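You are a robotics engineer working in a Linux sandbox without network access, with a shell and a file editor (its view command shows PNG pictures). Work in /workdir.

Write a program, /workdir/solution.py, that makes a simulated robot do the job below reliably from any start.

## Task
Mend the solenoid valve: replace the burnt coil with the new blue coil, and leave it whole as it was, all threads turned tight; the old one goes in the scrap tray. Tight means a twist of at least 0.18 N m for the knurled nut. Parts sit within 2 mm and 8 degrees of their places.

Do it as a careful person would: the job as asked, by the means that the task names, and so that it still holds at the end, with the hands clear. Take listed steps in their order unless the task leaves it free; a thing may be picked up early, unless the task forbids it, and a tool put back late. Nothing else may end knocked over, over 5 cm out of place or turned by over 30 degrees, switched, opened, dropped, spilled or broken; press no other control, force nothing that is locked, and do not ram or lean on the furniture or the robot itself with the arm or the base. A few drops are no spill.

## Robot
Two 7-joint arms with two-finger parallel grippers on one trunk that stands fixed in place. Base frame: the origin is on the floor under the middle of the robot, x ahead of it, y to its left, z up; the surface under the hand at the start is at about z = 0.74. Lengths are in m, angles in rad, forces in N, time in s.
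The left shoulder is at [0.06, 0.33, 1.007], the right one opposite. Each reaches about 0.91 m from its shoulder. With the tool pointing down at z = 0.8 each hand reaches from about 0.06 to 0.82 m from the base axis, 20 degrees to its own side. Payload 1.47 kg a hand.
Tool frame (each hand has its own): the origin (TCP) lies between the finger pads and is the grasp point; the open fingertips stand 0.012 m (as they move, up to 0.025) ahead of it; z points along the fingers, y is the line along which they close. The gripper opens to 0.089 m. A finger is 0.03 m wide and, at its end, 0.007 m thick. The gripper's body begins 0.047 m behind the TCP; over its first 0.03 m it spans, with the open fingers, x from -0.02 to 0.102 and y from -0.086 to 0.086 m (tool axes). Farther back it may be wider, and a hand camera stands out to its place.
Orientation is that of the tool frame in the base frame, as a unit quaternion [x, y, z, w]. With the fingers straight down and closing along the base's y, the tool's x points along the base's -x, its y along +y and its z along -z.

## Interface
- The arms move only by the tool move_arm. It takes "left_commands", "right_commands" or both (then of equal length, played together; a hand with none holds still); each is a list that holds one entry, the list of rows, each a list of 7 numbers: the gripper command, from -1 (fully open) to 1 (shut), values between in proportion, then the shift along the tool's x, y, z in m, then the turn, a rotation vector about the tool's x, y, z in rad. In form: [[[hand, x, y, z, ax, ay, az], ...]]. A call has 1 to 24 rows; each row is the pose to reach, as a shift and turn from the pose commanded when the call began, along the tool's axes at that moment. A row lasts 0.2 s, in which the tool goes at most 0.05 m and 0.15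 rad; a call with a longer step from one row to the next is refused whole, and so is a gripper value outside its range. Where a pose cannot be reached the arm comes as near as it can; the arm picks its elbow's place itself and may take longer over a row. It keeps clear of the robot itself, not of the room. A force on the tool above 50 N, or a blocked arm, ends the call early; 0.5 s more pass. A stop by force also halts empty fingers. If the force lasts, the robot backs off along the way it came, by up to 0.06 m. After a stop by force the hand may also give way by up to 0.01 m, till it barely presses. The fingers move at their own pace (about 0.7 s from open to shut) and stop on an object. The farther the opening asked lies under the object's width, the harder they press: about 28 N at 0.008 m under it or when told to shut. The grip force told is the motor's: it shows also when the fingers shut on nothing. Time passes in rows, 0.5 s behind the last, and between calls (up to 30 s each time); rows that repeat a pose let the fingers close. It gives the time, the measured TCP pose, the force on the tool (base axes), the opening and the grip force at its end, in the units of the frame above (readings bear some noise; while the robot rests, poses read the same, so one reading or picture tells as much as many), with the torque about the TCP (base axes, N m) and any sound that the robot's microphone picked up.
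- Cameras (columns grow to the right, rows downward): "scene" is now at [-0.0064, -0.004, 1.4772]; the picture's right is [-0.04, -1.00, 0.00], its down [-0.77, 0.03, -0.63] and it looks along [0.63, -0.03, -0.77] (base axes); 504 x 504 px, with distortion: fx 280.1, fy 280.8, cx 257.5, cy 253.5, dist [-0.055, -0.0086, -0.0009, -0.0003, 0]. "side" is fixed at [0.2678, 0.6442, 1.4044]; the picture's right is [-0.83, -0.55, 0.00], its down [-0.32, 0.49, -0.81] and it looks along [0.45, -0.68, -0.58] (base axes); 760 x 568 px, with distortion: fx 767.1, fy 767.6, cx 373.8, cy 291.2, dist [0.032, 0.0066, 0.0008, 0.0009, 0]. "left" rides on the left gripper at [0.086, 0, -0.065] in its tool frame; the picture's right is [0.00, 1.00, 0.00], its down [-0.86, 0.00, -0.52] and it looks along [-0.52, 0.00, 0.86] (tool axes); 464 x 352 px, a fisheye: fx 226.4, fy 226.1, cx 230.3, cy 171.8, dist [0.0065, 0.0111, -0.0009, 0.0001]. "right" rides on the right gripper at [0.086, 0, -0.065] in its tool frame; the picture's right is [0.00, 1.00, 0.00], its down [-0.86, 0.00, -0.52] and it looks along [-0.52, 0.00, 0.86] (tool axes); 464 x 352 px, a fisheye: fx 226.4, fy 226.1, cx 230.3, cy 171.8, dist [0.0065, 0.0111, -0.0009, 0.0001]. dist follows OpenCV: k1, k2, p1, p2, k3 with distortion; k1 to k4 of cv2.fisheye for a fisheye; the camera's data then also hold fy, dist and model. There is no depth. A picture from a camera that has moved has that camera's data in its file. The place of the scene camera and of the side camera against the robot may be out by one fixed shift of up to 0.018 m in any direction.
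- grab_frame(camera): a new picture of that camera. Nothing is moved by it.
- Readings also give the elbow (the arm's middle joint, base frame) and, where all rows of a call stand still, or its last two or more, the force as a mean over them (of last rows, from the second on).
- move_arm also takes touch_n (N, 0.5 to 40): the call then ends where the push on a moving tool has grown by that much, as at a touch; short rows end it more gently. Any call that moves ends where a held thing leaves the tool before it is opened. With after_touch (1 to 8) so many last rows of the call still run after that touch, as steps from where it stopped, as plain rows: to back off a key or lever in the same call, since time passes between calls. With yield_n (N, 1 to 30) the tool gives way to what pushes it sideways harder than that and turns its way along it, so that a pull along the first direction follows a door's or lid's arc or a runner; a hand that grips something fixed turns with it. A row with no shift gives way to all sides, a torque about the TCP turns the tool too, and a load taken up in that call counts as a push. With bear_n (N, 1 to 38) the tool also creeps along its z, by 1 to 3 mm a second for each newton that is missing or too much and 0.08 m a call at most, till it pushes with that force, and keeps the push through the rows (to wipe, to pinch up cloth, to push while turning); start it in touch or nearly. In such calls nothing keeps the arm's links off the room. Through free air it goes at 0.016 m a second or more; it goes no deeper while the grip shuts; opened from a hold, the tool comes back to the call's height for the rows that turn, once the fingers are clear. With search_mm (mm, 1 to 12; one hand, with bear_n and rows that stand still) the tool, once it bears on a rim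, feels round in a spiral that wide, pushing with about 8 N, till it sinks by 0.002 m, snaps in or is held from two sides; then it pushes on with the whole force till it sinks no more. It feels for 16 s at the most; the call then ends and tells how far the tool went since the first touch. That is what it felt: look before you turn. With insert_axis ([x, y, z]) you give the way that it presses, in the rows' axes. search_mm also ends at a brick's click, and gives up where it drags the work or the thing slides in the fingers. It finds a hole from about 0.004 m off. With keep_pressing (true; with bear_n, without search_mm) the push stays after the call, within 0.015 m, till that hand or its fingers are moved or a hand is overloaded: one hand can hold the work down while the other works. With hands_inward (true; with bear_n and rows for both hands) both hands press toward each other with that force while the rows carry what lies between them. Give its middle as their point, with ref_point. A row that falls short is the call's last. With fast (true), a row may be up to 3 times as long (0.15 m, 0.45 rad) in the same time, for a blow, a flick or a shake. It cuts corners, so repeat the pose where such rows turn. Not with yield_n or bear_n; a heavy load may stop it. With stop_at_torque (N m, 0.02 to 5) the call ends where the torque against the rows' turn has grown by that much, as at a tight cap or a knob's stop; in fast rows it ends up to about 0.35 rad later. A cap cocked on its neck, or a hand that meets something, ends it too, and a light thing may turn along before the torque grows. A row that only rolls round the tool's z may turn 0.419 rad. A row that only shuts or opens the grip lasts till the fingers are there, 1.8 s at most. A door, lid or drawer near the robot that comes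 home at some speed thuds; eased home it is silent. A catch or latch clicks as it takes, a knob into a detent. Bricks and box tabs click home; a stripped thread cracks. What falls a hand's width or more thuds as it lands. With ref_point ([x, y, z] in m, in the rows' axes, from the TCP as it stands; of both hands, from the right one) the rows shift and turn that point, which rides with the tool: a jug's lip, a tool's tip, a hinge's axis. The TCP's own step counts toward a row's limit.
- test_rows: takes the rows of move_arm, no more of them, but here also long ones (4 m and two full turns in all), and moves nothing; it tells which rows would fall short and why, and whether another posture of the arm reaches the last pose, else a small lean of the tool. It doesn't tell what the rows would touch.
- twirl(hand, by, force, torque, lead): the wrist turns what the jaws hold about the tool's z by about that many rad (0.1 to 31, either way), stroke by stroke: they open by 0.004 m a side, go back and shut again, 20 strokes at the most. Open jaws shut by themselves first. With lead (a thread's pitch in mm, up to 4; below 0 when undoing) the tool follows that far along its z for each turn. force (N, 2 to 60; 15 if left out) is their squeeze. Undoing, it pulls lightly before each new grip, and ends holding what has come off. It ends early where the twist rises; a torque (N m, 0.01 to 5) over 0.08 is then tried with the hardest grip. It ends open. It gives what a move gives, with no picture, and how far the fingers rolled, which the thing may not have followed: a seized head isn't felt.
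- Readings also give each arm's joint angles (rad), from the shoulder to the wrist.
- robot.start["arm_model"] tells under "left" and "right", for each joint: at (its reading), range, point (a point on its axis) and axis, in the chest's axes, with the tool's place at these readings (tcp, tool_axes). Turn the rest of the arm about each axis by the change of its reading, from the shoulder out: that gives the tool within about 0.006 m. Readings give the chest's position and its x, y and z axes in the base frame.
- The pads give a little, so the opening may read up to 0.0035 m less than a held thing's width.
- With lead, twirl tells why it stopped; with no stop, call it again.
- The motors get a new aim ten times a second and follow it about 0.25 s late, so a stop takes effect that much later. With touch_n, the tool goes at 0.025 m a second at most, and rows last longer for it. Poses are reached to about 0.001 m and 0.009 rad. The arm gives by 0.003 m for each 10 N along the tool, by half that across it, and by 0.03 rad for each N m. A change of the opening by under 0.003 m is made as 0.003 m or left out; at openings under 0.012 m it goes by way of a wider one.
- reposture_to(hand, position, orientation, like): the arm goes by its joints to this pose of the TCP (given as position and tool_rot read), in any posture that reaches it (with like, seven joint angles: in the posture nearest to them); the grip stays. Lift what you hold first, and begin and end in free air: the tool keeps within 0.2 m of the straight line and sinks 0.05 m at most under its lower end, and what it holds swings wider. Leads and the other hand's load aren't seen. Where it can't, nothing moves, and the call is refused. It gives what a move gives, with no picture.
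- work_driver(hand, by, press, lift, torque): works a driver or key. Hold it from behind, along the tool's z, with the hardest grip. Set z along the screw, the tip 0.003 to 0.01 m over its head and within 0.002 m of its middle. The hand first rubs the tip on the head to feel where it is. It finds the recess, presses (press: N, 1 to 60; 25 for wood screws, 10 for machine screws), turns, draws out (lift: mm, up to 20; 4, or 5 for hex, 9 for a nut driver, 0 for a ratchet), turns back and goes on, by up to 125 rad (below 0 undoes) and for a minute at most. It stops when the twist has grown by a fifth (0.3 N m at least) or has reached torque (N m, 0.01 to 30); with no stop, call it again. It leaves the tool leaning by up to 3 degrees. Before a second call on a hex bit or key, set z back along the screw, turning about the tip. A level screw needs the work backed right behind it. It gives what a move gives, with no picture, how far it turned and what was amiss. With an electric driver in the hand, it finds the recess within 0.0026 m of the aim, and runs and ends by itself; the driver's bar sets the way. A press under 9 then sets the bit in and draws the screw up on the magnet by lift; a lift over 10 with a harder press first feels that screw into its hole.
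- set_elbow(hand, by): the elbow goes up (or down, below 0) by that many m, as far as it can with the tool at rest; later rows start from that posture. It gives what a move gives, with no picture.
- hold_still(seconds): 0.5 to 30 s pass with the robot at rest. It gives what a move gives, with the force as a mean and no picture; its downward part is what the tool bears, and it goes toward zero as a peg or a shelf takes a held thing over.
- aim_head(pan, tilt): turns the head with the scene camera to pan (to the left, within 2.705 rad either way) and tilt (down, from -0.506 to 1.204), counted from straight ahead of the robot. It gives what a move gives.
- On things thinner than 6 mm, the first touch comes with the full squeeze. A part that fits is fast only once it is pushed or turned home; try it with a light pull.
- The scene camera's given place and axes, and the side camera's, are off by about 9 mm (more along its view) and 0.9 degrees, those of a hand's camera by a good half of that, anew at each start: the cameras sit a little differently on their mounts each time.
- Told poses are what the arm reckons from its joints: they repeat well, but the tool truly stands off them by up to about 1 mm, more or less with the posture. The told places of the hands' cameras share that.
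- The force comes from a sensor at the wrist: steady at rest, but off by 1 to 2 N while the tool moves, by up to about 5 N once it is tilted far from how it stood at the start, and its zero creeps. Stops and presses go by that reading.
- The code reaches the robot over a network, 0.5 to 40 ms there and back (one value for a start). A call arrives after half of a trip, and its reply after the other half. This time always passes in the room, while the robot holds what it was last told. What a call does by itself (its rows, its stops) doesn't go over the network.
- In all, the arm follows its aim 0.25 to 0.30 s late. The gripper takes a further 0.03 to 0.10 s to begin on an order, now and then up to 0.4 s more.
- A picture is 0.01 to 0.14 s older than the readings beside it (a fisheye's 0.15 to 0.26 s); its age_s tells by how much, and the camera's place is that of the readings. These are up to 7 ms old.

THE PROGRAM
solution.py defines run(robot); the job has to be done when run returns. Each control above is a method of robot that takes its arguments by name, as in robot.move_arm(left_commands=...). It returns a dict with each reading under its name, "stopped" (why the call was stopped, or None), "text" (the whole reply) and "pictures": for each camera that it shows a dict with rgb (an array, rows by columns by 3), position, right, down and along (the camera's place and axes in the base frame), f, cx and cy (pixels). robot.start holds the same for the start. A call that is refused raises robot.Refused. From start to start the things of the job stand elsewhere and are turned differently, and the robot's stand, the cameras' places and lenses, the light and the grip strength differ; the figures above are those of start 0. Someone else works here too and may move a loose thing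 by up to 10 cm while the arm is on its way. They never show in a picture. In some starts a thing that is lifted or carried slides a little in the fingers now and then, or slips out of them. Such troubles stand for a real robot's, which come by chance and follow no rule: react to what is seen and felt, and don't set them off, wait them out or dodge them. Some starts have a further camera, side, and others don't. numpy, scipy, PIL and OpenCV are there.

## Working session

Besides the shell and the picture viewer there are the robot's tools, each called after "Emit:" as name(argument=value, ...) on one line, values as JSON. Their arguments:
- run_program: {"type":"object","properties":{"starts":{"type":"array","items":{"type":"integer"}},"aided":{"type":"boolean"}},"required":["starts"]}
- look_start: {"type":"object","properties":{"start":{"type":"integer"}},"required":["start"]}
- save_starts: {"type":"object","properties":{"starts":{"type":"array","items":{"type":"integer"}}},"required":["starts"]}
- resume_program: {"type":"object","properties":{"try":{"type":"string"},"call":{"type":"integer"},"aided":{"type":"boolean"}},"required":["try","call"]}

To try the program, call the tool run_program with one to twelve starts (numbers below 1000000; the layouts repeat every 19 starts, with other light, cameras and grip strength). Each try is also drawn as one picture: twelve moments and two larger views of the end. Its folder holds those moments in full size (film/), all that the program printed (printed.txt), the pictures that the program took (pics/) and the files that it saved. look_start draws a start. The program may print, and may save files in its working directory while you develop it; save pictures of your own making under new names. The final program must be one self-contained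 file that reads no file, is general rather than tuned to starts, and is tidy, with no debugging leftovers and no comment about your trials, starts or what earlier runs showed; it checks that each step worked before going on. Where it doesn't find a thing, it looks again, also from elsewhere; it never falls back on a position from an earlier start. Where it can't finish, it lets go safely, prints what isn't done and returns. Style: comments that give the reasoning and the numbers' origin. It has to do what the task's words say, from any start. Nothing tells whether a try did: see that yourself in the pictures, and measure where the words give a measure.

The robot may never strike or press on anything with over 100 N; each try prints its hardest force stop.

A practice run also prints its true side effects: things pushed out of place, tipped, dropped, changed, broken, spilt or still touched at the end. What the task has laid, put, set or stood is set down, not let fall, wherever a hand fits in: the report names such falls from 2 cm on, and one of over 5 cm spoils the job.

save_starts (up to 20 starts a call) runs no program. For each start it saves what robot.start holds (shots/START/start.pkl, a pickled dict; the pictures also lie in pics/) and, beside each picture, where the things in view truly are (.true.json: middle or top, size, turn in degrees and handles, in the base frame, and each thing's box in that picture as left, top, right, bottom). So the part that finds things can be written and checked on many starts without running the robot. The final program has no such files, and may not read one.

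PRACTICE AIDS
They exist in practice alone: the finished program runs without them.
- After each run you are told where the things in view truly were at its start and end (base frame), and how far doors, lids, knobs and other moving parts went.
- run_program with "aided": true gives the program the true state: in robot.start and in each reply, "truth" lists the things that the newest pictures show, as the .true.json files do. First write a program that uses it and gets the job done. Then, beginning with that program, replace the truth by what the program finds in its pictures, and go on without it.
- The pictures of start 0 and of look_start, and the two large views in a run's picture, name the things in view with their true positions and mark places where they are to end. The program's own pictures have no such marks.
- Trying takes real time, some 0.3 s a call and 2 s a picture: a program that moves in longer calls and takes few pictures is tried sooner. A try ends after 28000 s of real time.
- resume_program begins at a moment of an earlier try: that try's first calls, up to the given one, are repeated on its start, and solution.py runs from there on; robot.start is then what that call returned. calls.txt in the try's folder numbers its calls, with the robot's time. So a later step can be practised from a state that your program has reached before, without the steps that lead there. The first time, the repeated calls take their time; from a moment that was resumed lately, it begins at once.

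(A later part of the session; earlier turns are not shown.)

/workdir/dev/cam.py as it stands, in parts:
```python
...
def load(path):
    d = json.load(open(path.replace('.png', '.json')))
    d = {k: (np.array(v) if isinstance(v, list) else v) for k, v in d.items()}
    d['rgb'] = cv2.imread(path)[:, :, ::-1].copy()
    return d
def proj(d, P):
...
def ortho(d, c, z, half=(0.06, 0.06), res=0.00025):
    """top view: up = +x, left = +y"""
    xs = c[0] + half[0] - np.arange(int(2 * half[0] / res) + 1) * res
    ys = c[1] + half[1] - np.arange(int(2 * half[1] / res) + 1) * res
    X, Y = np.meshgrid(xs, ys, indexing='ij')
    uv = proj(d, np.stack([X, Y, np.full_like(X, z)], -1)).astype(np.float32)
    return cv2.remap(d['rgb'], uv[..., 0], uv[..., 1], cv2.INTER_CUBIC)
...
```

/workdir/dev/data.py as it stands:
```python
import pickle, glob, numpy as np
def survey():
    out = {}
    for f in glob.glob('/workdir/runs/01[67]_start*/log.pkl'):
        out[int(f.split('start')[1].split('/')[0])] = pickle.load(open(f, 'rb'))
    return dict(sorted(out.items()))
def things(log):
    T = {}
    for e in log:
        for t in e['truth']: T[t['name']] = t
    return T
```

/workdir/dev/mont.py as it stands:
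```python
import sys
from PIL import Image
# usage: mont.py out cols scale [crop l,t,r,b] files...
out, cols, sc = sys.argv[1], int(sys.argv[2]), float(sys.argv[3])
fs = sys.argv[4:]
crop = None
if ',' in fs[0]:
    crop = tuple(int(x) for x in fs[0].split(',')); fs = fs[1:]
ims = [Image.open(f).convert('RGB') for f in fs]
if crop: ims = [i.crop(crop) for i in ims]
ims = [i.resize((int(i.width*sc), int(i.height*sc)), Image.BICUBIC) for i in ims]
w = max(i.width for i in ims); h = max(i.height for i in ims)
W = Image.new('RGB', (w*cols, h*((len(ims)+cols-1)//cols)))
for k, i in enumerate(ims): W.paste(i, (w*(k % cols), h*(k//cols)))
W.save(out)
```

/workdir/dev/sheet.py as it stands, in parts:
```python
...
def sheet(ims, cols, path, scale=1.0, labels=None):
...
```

View /tmp/s1.png

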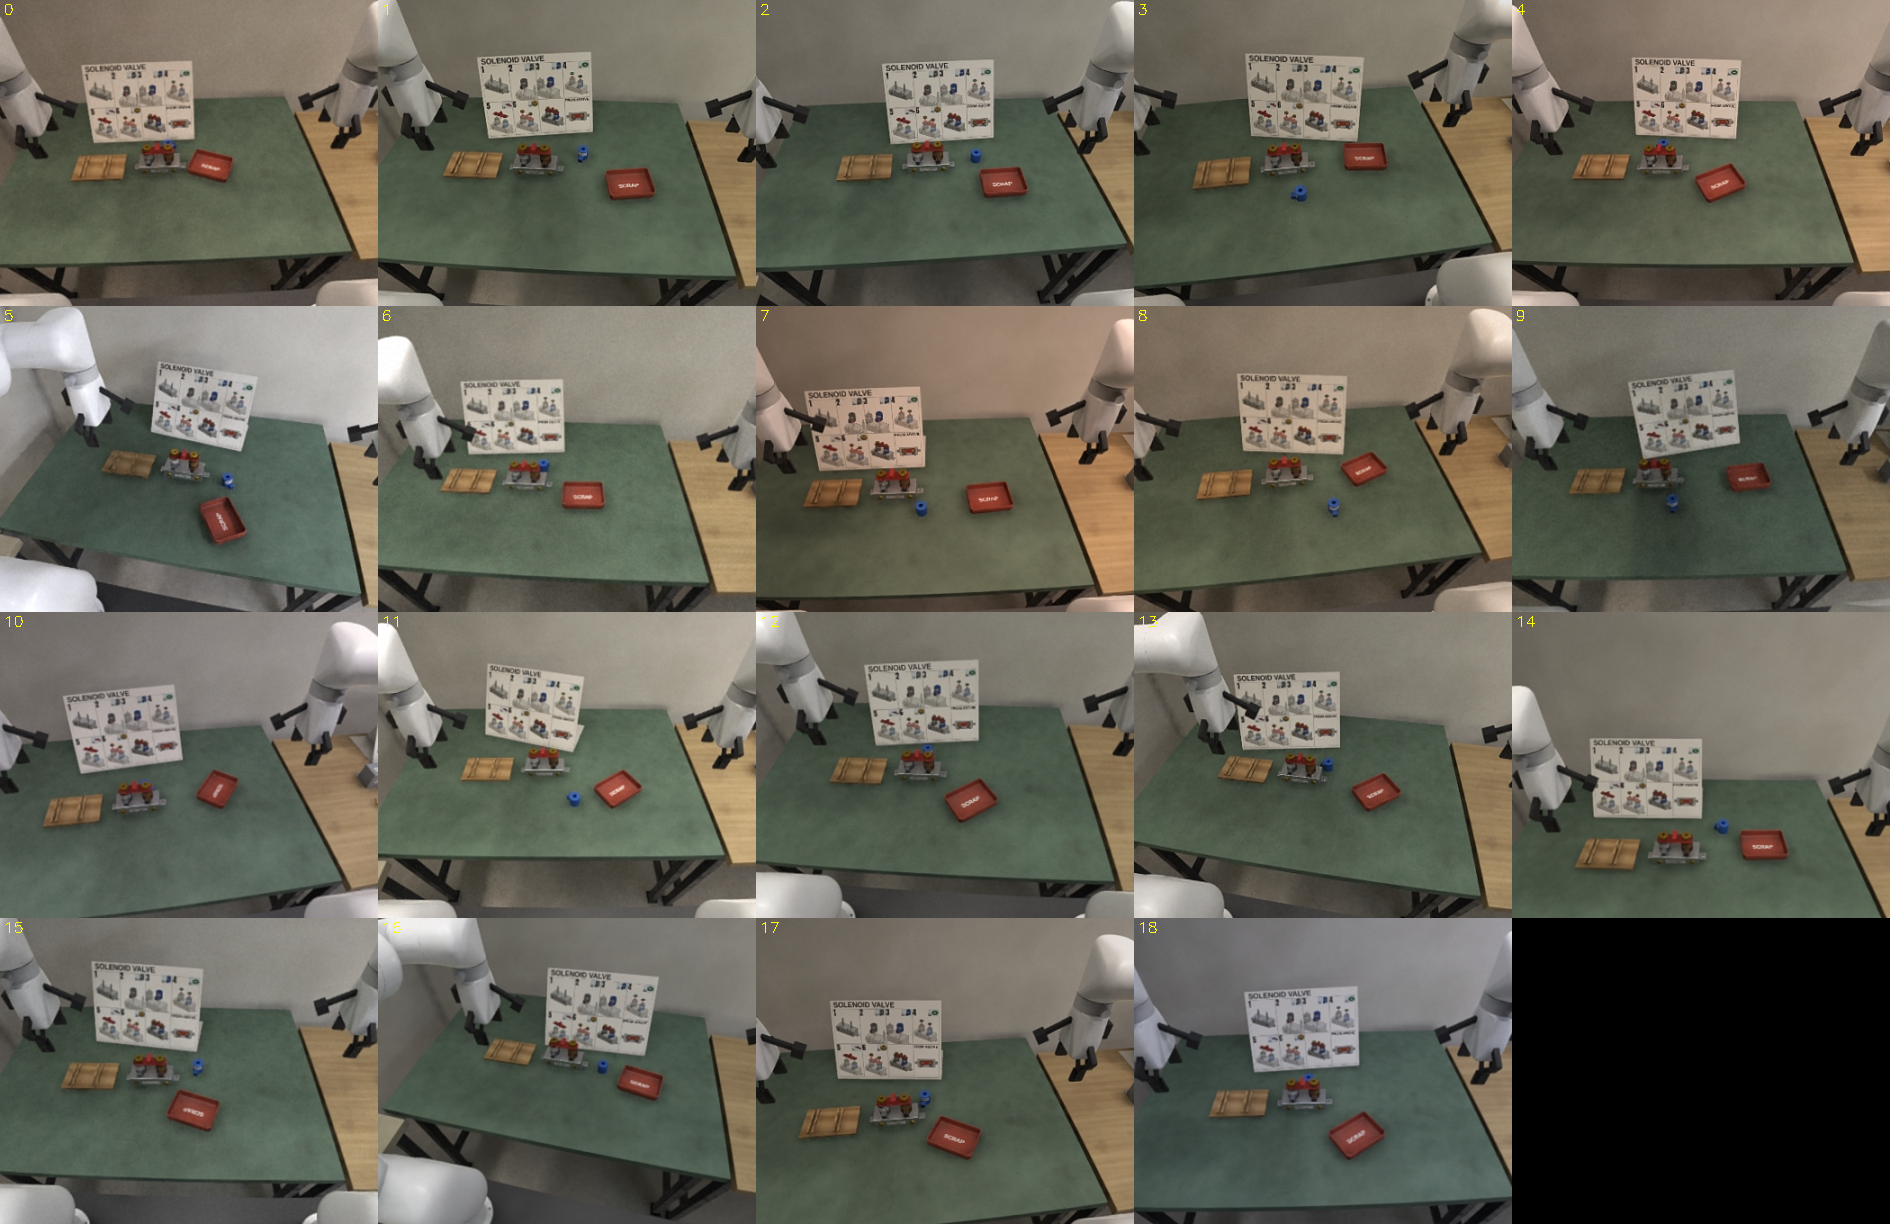

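View /tmp/s2.png

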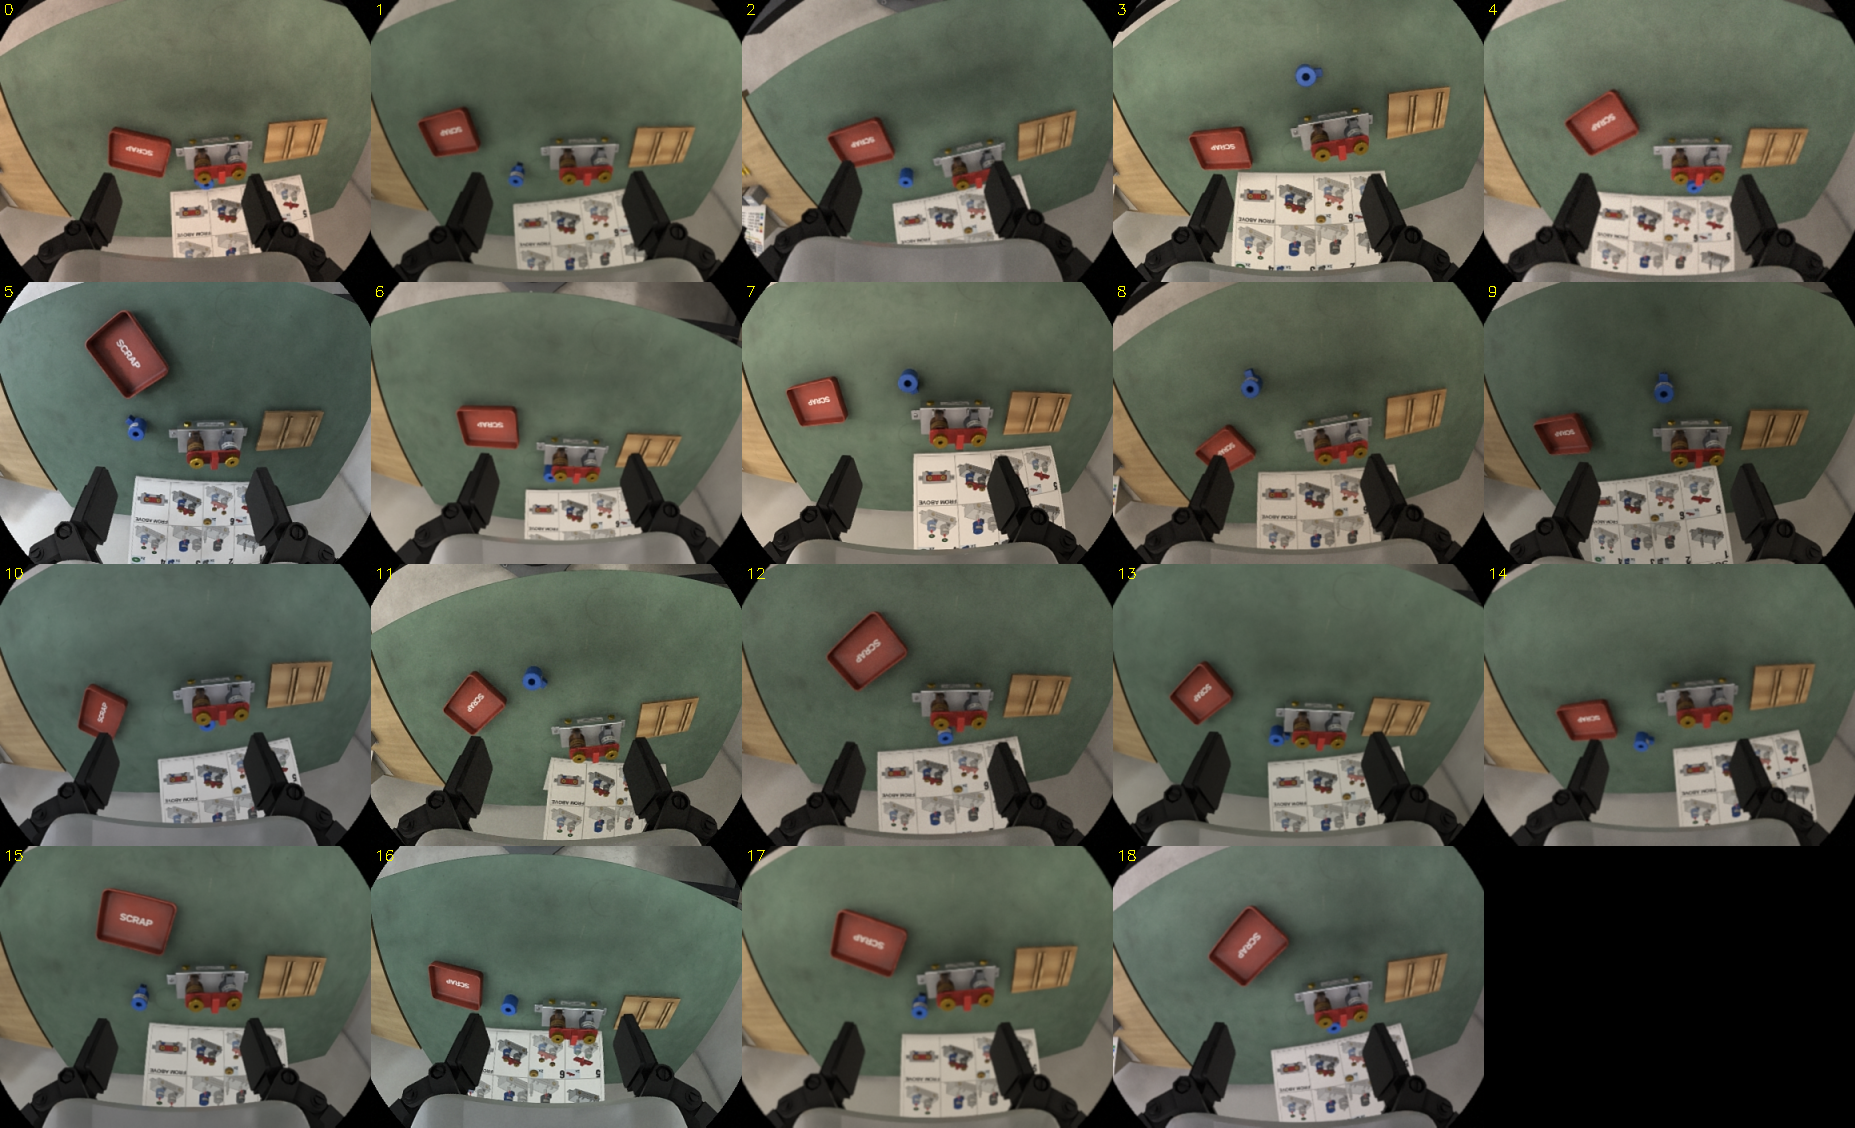

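```bash
cd /workdir; cat > /tmp/a.py <<'E'
import sys; sys.path.insert(0,'/workdir/dev')
from data import *; from sheet import *
S=survey()
sheet([S[s][k]['pic']['rgb'] for s in (9,17) for k in range(2,10)],4,'/tmp/s1.png',1.0)
E
python3 /tmp/a.py
```

```text
(no output)
```

View /tmp/s1.png

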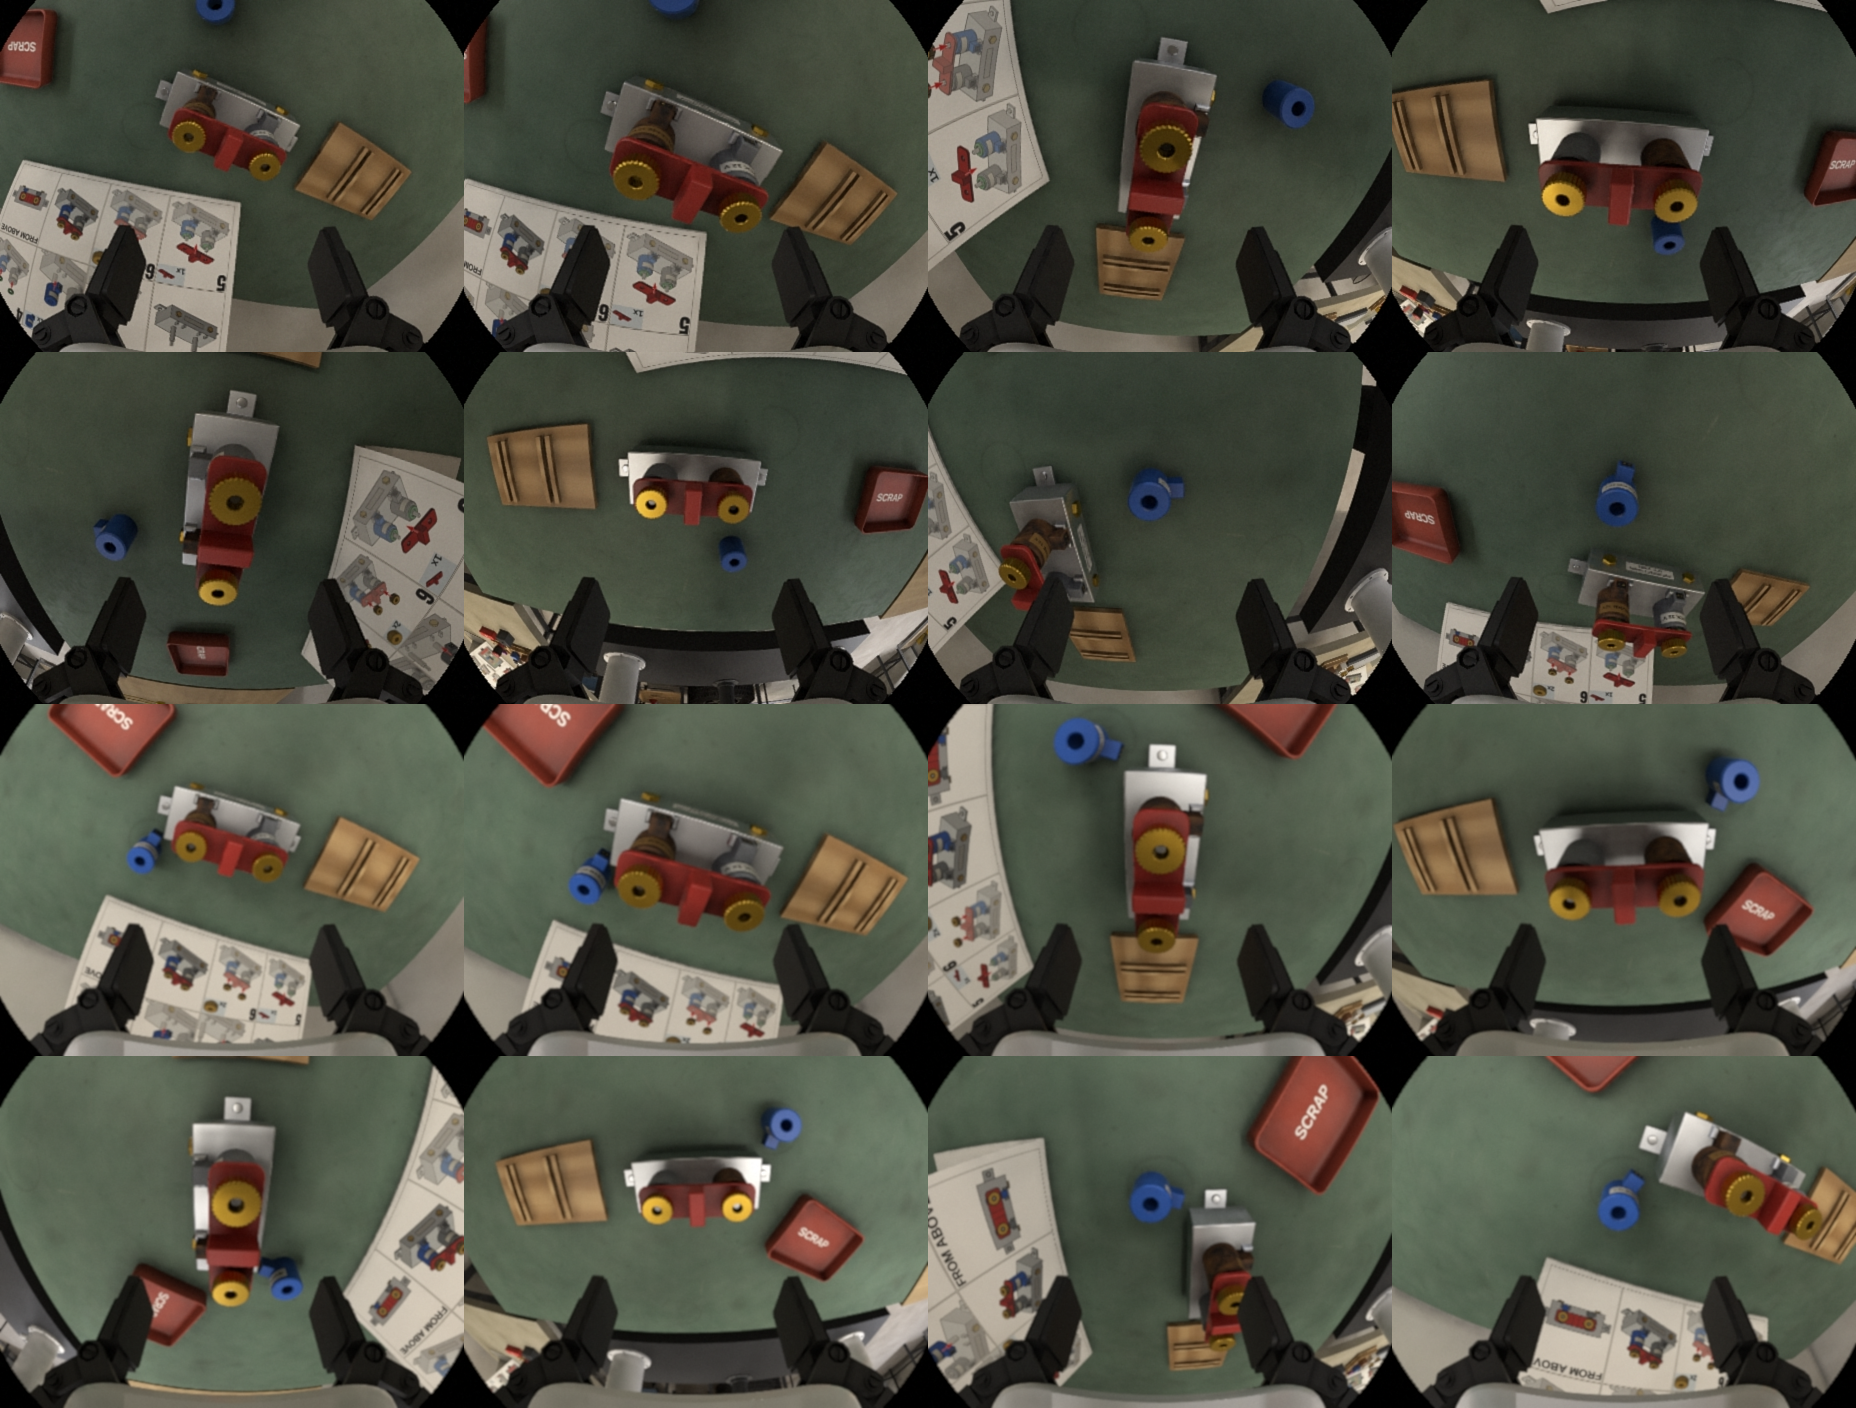

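```bash
cd /workdir; ls runs; for r in 010 011 012 013; do echo $r $(ls runs/${r}_start0/pics | grep png | tr '\n' ' '); done
```

```text
002_start0
003_start0
004_start0
005_start0
006_start0
007_start0
008_start0
009_start0
010_start0
011_start0
012_start0
013_start0
014_start2
015_start2
016_start0
016_start1
016_start2
016_start3
016_start4
016_start5
016_start6
017_start10
017_start11
017_start12
017_start13
017_start14
017_start15
017_start16
017_start17
017_start18
017_start7
017_start8
017_start9
010 000_left.png 000_right.png 000_scene.png 000_side.png 090_left.png 098_left.png 177_left.png 184_left.png 193_left.png 197_left.png 200_left.png 209_left.png 214_left.png 215_side.png
011 224_left.png 227_left.png 235_left.png 244_left.png 248_left.png 251_left.png 259_left.png 264_left.png 267_left.png 272_left.png 273_side.png
012 278_left.png 283_left.png 290_left.png 293_left.png 297_left.png 314_left.png 319_left.png 328_left.png 337_left.png 340_left.png 344_left.png 352_left.png 361_left.png 364_left.png
013 368_left.png 374_left.png 381_left.png 387_left.png 431_left.png 492_left.png 509_left.png
```

```bash
cd /workdir; python3 dev/mont.py /tmp/s1.png 6 1.0 80,40,390,330 runs/010_start0/pics/{090,098,184,193,197,200,209,214}_left.png runs/011_start0/pics/*_left.png runs/012_start0/pics/{278,283,290,293,297,314,319,328,337,344,352,361}_left.png
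```

```text
(no output)
```

View /tmp/s1.png

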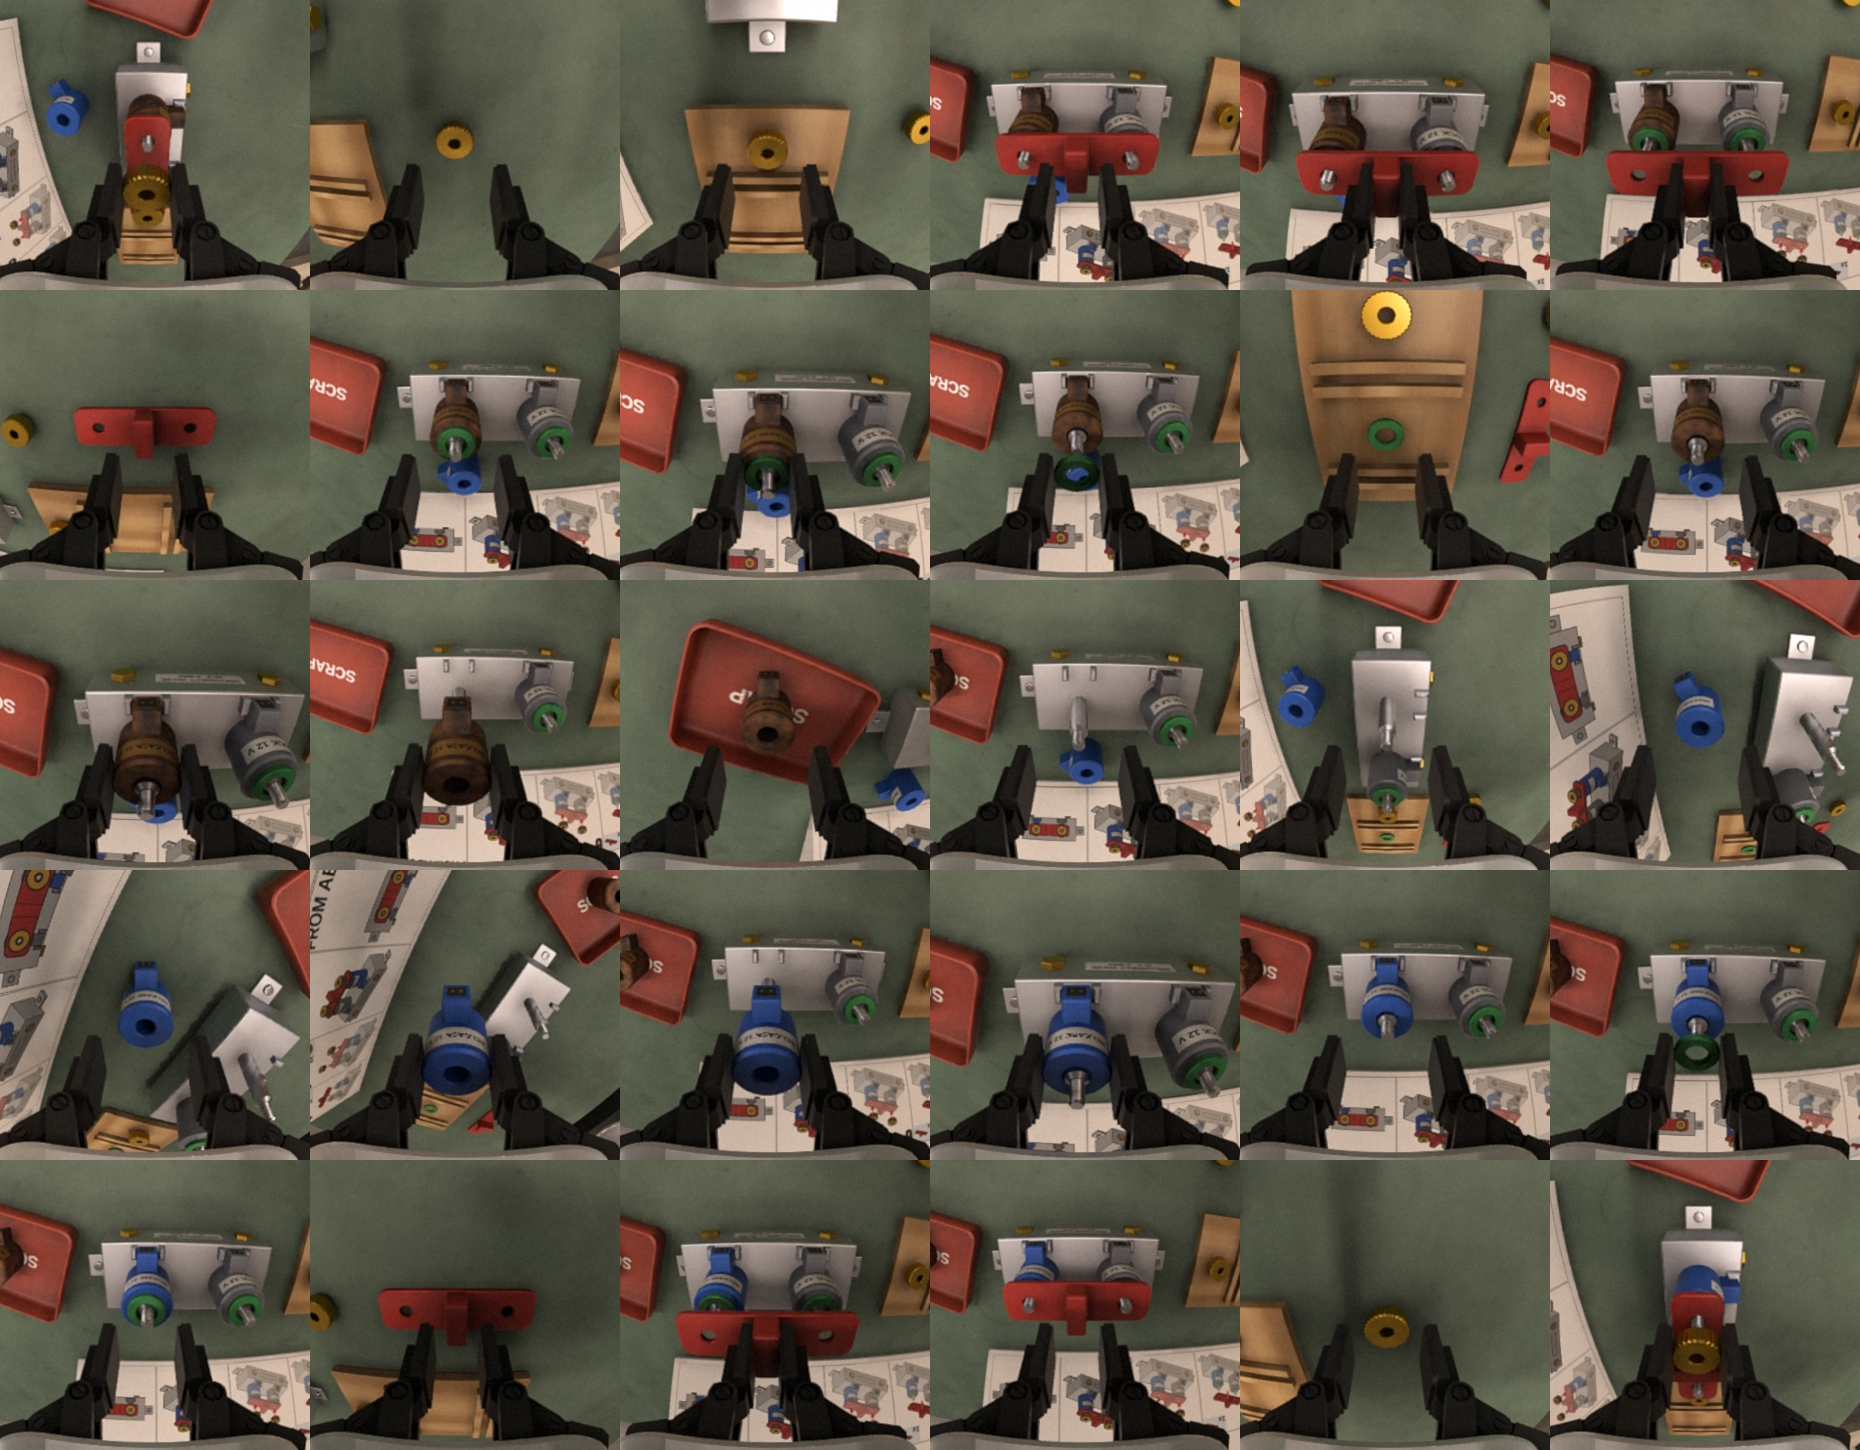

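```bash
cd /workdir; cat > /tmp/a.py <<'E'
import sys; sys.path.insert(0,'/workdir/dev')
from data import *
from scipy.spatial.transform import Rotation as Rot
np.set_printoptions(precision=2, suppress=True, linewidth=200)
S=survey()
for s in (0,5,9,17):
    A=[];b=[];rr=[]
    for e in S[s]:
        if e['side']!='left': continue
        r=e['reading']; R=Rot.from_quat(r['left_tool_rot']).as_matrix(); p=np.array(r['left_position']); pic=e['pic']
        A.append(np.c_[R,np.eye(3)[:,:2]]); b.append(pic['position']-p)
        C=np.c_[pic['right'],pic['down'],pic['along']]
        rr.append(Rot.from_matrix(R.T@C))
        if s==0: print(R.T@(pic['position']-p)*1000, r['left_tool_rot'], np.degrees((rr[-1]*rr[0].inv()).as_rotvec()))
    A=np.vstack(A);b=np.concatenate(b)
    x=np.linalg.lstsq(A,b,rcond=None)[0]
    print(s,x*1000,((A@x-b)*1000).reshape(-1,3).std(0))
st=pickle.load(open('/workdir/shots/0/start.pkl','rb'))
print(st.keys())
E
python3 /tmp/a.py
```

```text
[ 85.57   0.5  -64.23] [0.058, 0.998, 0.001, 0.002] [0. 0. 0.]
[ 85.53   0.27 -64.04] [-0.167, 0.986, 0.001, 0.003] [-0.09 -0.02  0.17]
[ 85.49   0.19 -64.44] [-0.166, 0.986, 0.001, 0.003] [-0.07 -0.02  0.08]
[ 85.78  -0.66 -64.49] [0.733, -0.68, 0.001, -0.001] [0.1  0.01 0.09]
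[ 86.63  -0.54 -64.33] [1.0, -0.005, 0.001, 0.001] [0.04 0.03 0.12]
[ 87.03   0.56 -64.26] [0.681, 0.733, 0.001, 0.003] [-0.04  0.01  0.08]
[ 86.89  -0.47 -64.18] [1.0, -0.006, 0.003, -0.001] [-0.03 -0.02  0.05]
[ 85.82  -0.51 -64.16] [0.734, -0.679, -0.001, -0.002] [-0.01  0.03  0.13]
[ 85.69   0.15 -64.07] [-0.21, 0.978, -0.001, 0.003] [-0.01 -0.08  0.06]
[ 85.29  -0.23 -63.86] [-0.633, 0.774, 0.0, 0.002] [ 0.13 -0.04  0.13]
0 [ 86.23  -0.02 -64.21   0.54   0.54] [0.11 0.17 0.18]
5 [ 86.3   -0.03 -64.07   1.06  -0.49] [0.17 0.08 0.15]
9 [ 86.35  -0.06 -64.08   1.08  -0.56] [0.11 0.19 0.17]
17 [ 86.27  -0.01 -64.12   0.72  -0.87] [0.12 0.13 0.18]
dict_keys(['stopped', 'text', 'clock', 'left_position', 'left_tool_rot', 'left_ft_force', 'left_ft_torque', 'left_grip_width', 'left_finger_force', 'left_joint angles', 'left_elbow', 'right_position', 'right_tool_rot', 'right_ft_force', 'right_ft_torque', 'right_grip_width', 'right_finger_force', 'right_joint angles', 'right_elbow', 'chest position', 'chest axes', 'head pan, tilt', 'pictures', 'arm_model'])
```

```bash
cd /workdir; cat > /tmp/b.py <<'E'
import sys; sys.path.insert(0,'/workdir/dev')
from data import *
np.set_printoptions(precision=3, suppress=True, linewidth=200)
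S=survey()
def st(p,side,z):
    sh=np.array([0.06,0.33*side,1.007])
    return np.hypot(z+0.247-1.007, np.hypot(p[0]-sh[0],p[1]-sh[1])-0.076)
print(list(things(S[0])))
for s in S:
    T=things(S[s]); v=np.array(T['clamp bridge']['centre'])
    b=v+[0,-0.036,0]; g=v+[0,0.036,0]; c=T['blue coil']['centre']; t=T['scrap tray']['centre']
    print(s,'v',v[:2],'burnt L%.3f R%.3f'%(st(b,1,.895),st(b,-1,.895)),'grey L%.3f R%.3f'%(st(g,1,.895),st(g,-1,.895)),'mid L%.3f R%.3f'%(st(v,1,.885),st(v,-1,.885)),'blue L%.3f R%.3f'%(st(c,1,.84),st(c,-1,.84)),'tray L%.3f R%.3f'%(st(t,1,.84),st(t,-1,.84)))
E
python3 /tmp/b.py
```

```text
['grey coil', 'blue coil', 'clamp bridge', 'knurled nut', 'burnt coil', 'scrap tray inside', 'ribbed parts board', 'scrap tray', 'valve leaflet']
0 v [0.627 0.115] burnt L0.561 R0.638 grey L0.536 R0.681 mid L0.545 R0.657 blue L0.631 R0.703 tray L0.612 R0.536
1 v [0.627 0.165] burnt L0.543 R0.667 grey L0.523 R0.714 mid L0.529 R0.688 blue L0.636 R0.639 tray L0.630 R0.460
2 v [0.677 0.015] burnt L0.648 R0.629 grey L0.616 R0.663 mid L0.629 R0.643 blue L0.740 R0.591 tray L0.694 R0.447
3 v [0.577 0.065] burnt L0.539 R0.570 grey L0.508 R0.612 mid L0.520 R0.588 blue L0.421 R0.460 tray L0.683 R0.464
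4 v [0.627 0.165] burnt L0.543 R0.667 grey L0.523 R0.714 mid L0.529 R0.688 blue L0.615 R0.766 tray L0.546 R0.494
5 v [0.627 0.165] burnt L0.543 R0.667 grey L0.523 R0.714 mid L0.529 R0.688 blue L0.563 R0.554 tray L0.429 R0.424
6 v [0.677 0.215] burnt L0.575 R0.736 grey L0.562 R0.783 mid L0.566 R0.758 blue L0.655 R0.786 tray L0.580 R0.577
7 v [0.577 0.165] burnt L0.497 R0.630 grey L0.476 R0.679 mid L0.483 R0.652 blue L0.435 R0.520 tray L0.611 R0.427
8 v [0.627 0.065] burnt L0.582 R0.610 grey L0.552 R0.650 mid L0.564 R0.628 blue L0.518 R0.407 tray L0.733 R0.517
9 v [0.627 0.165] burnt L0.543 R0.667 grey L0.523 R0.714 mid L0.529 R0.688 blue L0.432 R0.547 tray L0.691 R0.517
10 v [0.577 0.115] burnt L0.517 R0.599 grey L0.490 R0.644 mid L0.500 R0.619 blue L0.562 R0.644 tray L0.676 R0.497
11 v [0.677 0.115] burnt L0.605 R0.678 grey L0.582 R0.719 mid L0.591 R0.696 blue L0.497 R0.501 tray L0.640 R0.469
12 v [0.577 0.165] burnt L0.497 R0.630 grey L0.476 R0.679 mid L0.483 R0.652 blue L0.565 R0.700 tray L0.464 R0.436
13 v [0.627 0.215] burnt L0.528 R0.699 grey L0.515 R0.748 mid L0.518 R0.721 blue L0.590 R0.707 tray L0.589 R0.515
14 v [0.577 0.115] burnt L0.517 R0.599 grey L0.490 R0.644 mid L0.500 R0.619 blue L0.664 R0.632 tray L0.683 R0.509
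15 v [0.577 0.165] burnt L0.497 R0.630 grey L0.476 R0.679 mid L0.483 R0.652 blue L0.573 R0.575 tray L0.421 R0.438
16 v [0.677 0.215] burnt L0.575 R0.736 grey L0.562 R0.783 mid L0.566 R0.758 blue L0.593 R0.648 tray L0.627 R0.536
17 v [0.577 0.115] burnt L0.517 R0.599 grey L0.490 R0.644 mid L0.500 R0.619 blue L0.588 R0.604 tray L0.505 R0.413
18 v [0.627 0.065] burnt L0.582 R0.610 grey L0.552 R0.650 mid L0.564 R0.628 blue L0.641 R0.682 tray L0.531 R0.404
```

```bash
cd /workdir; cat > /tmp/a.py <<'E'
import sys; sys.path.insert(0,'/workdir/dev')
from data import *; from sheet import *; from cam import *
S=survey()
ims=[]
for s in (0,3,9,17,12):
    v=np.array(things(S[s])['clamp bridge']['centre'])
    for k in range(2,8):
        for d in (-.036,.036):
            ims.append(ortho(S[s][k]['pic'],v+[0,d,0],0.848,(0.024,0.024),0.00032))
sheet(ims,12,'/tmp/s1.png',1.0)
E
python3 /tmp/a.py
```

```text
(no output)
```

View /tmp/s1.png

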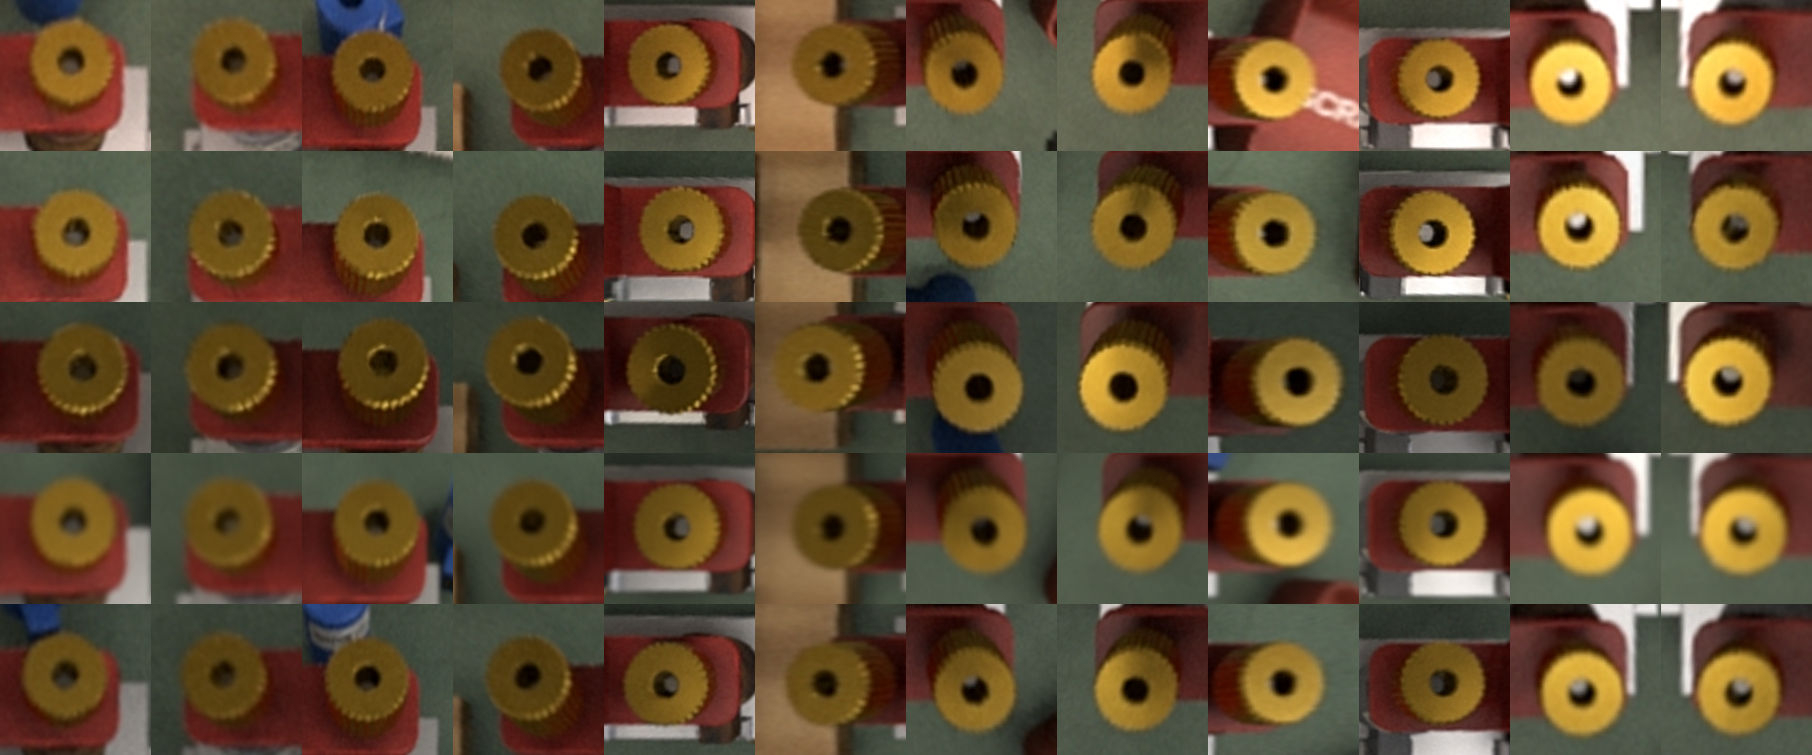

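```bash
cd /workdir; cat > /tmp/a.py <<'E'
import sys; sys.path.insert(0,'/workdir/dev')
from data import *; from sheet import *; from cam import *
np.set_printoptions(precision=2, suppress=True, linewidth=200)
S=survey()
def samp(pic,P):
    uv=proj(pic,P).astype(np.float32).reshape(1,-1,2)
    return np.median(cv2.remap(pic['rgb'],uv[...,0],uv[...,1],cv2.INTER_LINEAR)[0].astype(float),0)
a=np.linspace(0,6.28,24); ring=lambda r:np.c_[r*np.cos(a),r*np.sin(a),0*a]
out={}
for s in S:
    T=things(S[s]); v=np.array(T['clamp bridge']['centre']);v[2]=0
    tab=np.median(S[s][1]['pic']['rgb'][20:150,120:340].reshape(-1,3),0)
    for e in S[s]:
        if e['side']!='left': continue
        pic=e['pic']; o={}
        if e['tag']=='cal':
            o['table']=np.median(pic['rgb'][10:200,60:400].reshape(-1,3),0)
            o['brass']=samp(pic,v+[0,-.036,.848]+ring(.009))
            o['red']=samp(pic,v+[0,0,.85]+ring(.002))
            o['wood']=samp(pic,v+[0,.23,.752]+ring(.012)+[0,.012,0])
        if e['tag']=='blue coil':
            c=np.array(T['blue coil']['centre']); y=np.radians(T['blue coil']['yaw']-90); c[:2]-=.0065*np.array([np.cos(y),np.sin(y)]); c[2]=.782
            o['blue']=samp(pic,c+ring(.013))
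        if e['tag']=='scrap tray':
            c=np.array(T['scrap tray']['centre']);c[2]=.744
            o['tray']=samp(pic,c+ring(.035))
        if e['tag']=='over':
            c=np.array(T['valve leaflet']['centre'])
            o['white']=samp(pic,c+np.c_[-0.03+0*a,np.linspace(-.05,.05,24),-0.04+0*a])
        for k,x in o.items():
            x=x+1
            out.setdefault(k,[]).append(np.r_[np.log(x[[0,2]]/x[1])-np.log(tab[[0,2]]/tab[1]), x.max()/tab.max()])
    out.setdefault('tab',[]).append(np.r_[np.log(tab[[0,2]]/tab[1]),tab[1]])
for k,x in out.items():
    x=np.array(x); print(k,*[np.percentile(x[:,i],[0,5,50,95,100]) for i in range(3)])
E
python3 /tmp/a.py
```

```text
white [0.05 0.07 0.15 0.18 0.18] [0.02 0.05 0.11 0.13 0.14] [0.31 0.39 2.   2.28 2.38]
table [-0.11 -0.08  0.02  0.07  0.08] [-0.06 -0.03 -0.01  0.01  0.02] [0.78 0.85 0.96 1.07 1.15]
brass [-0.01  0.06  0.34  0.43  0.55] [-1.26 -1.08 -0.87 -0.31 -0.01] [0.71 1.   1.28 2.35 2.56]
red [0.77 0.84 1.05 1.24 1.51] [-1.11 -0.01  0.05  0.1   0.11] [0.46 0.95 1.38 1.7  1.88]
wood [0.03 0.08 0.36 0.4  0.41] [-0.29 -0.26 -0.23  0.19  0.22] [0.01 0.01 1.47 1.72 1.91]
blue [-0.5  -0.49 -0.38 -0.25 -0.21] [0.71 0.72 0.77 0.79 0.8 ] [1.15 1.22 1.39 1.69 2.21]
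tray [0.67 0.7  0.82 0.88 0.89] [-0.06 -0.06 -0.03  0.    0.01] [1.   1.05 1.21 1.41 1.49]
tab [-0.2  -0.18 -0.11 -0.04 -0.03] [-0.22 -0.21 -0.18 -0.1  -0.09] [ 70.   80.8  94.  109.  109. ]
```

```bash
cd /workdir; cat > /tmp/a.py <<'E'
import sys; sys.path.insert(0,'/workdir/dev')
from data import *; from sheet import *; from cam import *
np.set_printoptions(precision=2, suppress=True, linewidth=200)
S=survey()
tab=np.median(S[0][1]['pic']['rgb'][20:150,120:340].reshape(-1,3),0)
gain=np.exp([-.15,0,-.11])/tab*100
def chroma(f,uv):
    d=load(f); x=d['rgb'][uv[1]-1:uv[1]+2,uv[0]-1:uv[0]+2].reshape(-1,3).mean(0)*gain; print(f[-12:],uv,x,np.log(x[[0,2]]/x[1]))
P='/workdir/runs/011_start0/pics/'
chroma(P+'244_left.png',(212,184)); chroma(P+'235_left.png',(208,222)); chroma(P+'224_left.png',(210,191)); chroma(P+'264_left.png',(215,190)); chroma(P+'259_left.png',(205,240));chroma(P+'251_left.png',(227,170)); chroma(P+'248_left.png',(215,195))
# coil shape: side views in ortho
ims=[]
for s in (3,7,11,14):
    T=things(S[s]); c=np.array(T['blue coil']['centre'])
    for e in S[s]:
        if e['tag']=='blue coil' and e['side']=='left':
            uv=proj(e['pic'],c).astype(int)
            ims.append(e['pic']['rgb'][max(0,uv[1]-45):uv[1]+45,uv[0]-45:uv[0]+45])
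ims.append(load('/workdir/runs/012_start0/pics/290_left.png')['rgb'][140:275,160:295][::1,::1])
sheet([cv2.resize(i,(400,400),interpolation=cv2.INTER_CUBIC) for i in ims],5,'/tmp/s1.png')
print(things(S[0])['blue coil'], things(S[0])['valve leaflet'])
E
python3 /tmp/a.py
```

```text
244_left.png (212, 184) [73.72 55.24 43.13] [ 0.29 -0.25]
235_left.png (208, 222) [86.63 69.68 49.31] [ 0.22 -0.35]
224_left.png (210, 191) [86.26 65.84 39.13] [ 0.27 -0.52]
264_left.png (215, 190) [62.02 66.98 64.53] [-0.08 -0.04]
259_left.png (205, 240) [66.2  80.27 70.82] [-0.19 -0.13]
251_left.png (227, 170) [36.4  30.01 26.77] [ 0.19 -0.11]
248_left.png (215, 195) [52.09 38.94 29.4 ] [ 0.29 -0.28]
{'name': 'blue coil', 'centre': [0.716, 0.081, 0.761], 'size': [0.039, 0.052, 0.042], 'yaw': 28.0, 'tilt': 0, 'foot_top_z': [0.74, 0.782]} {'name': 'valve leaflet', 'centre': [0.864, 0.191, 0.873], 'size': [0.42, 0.193, 0.265], 'yaw': -90.0, 'tilt': 0, 'foot_top_z': [0.74, 1.005]}
```

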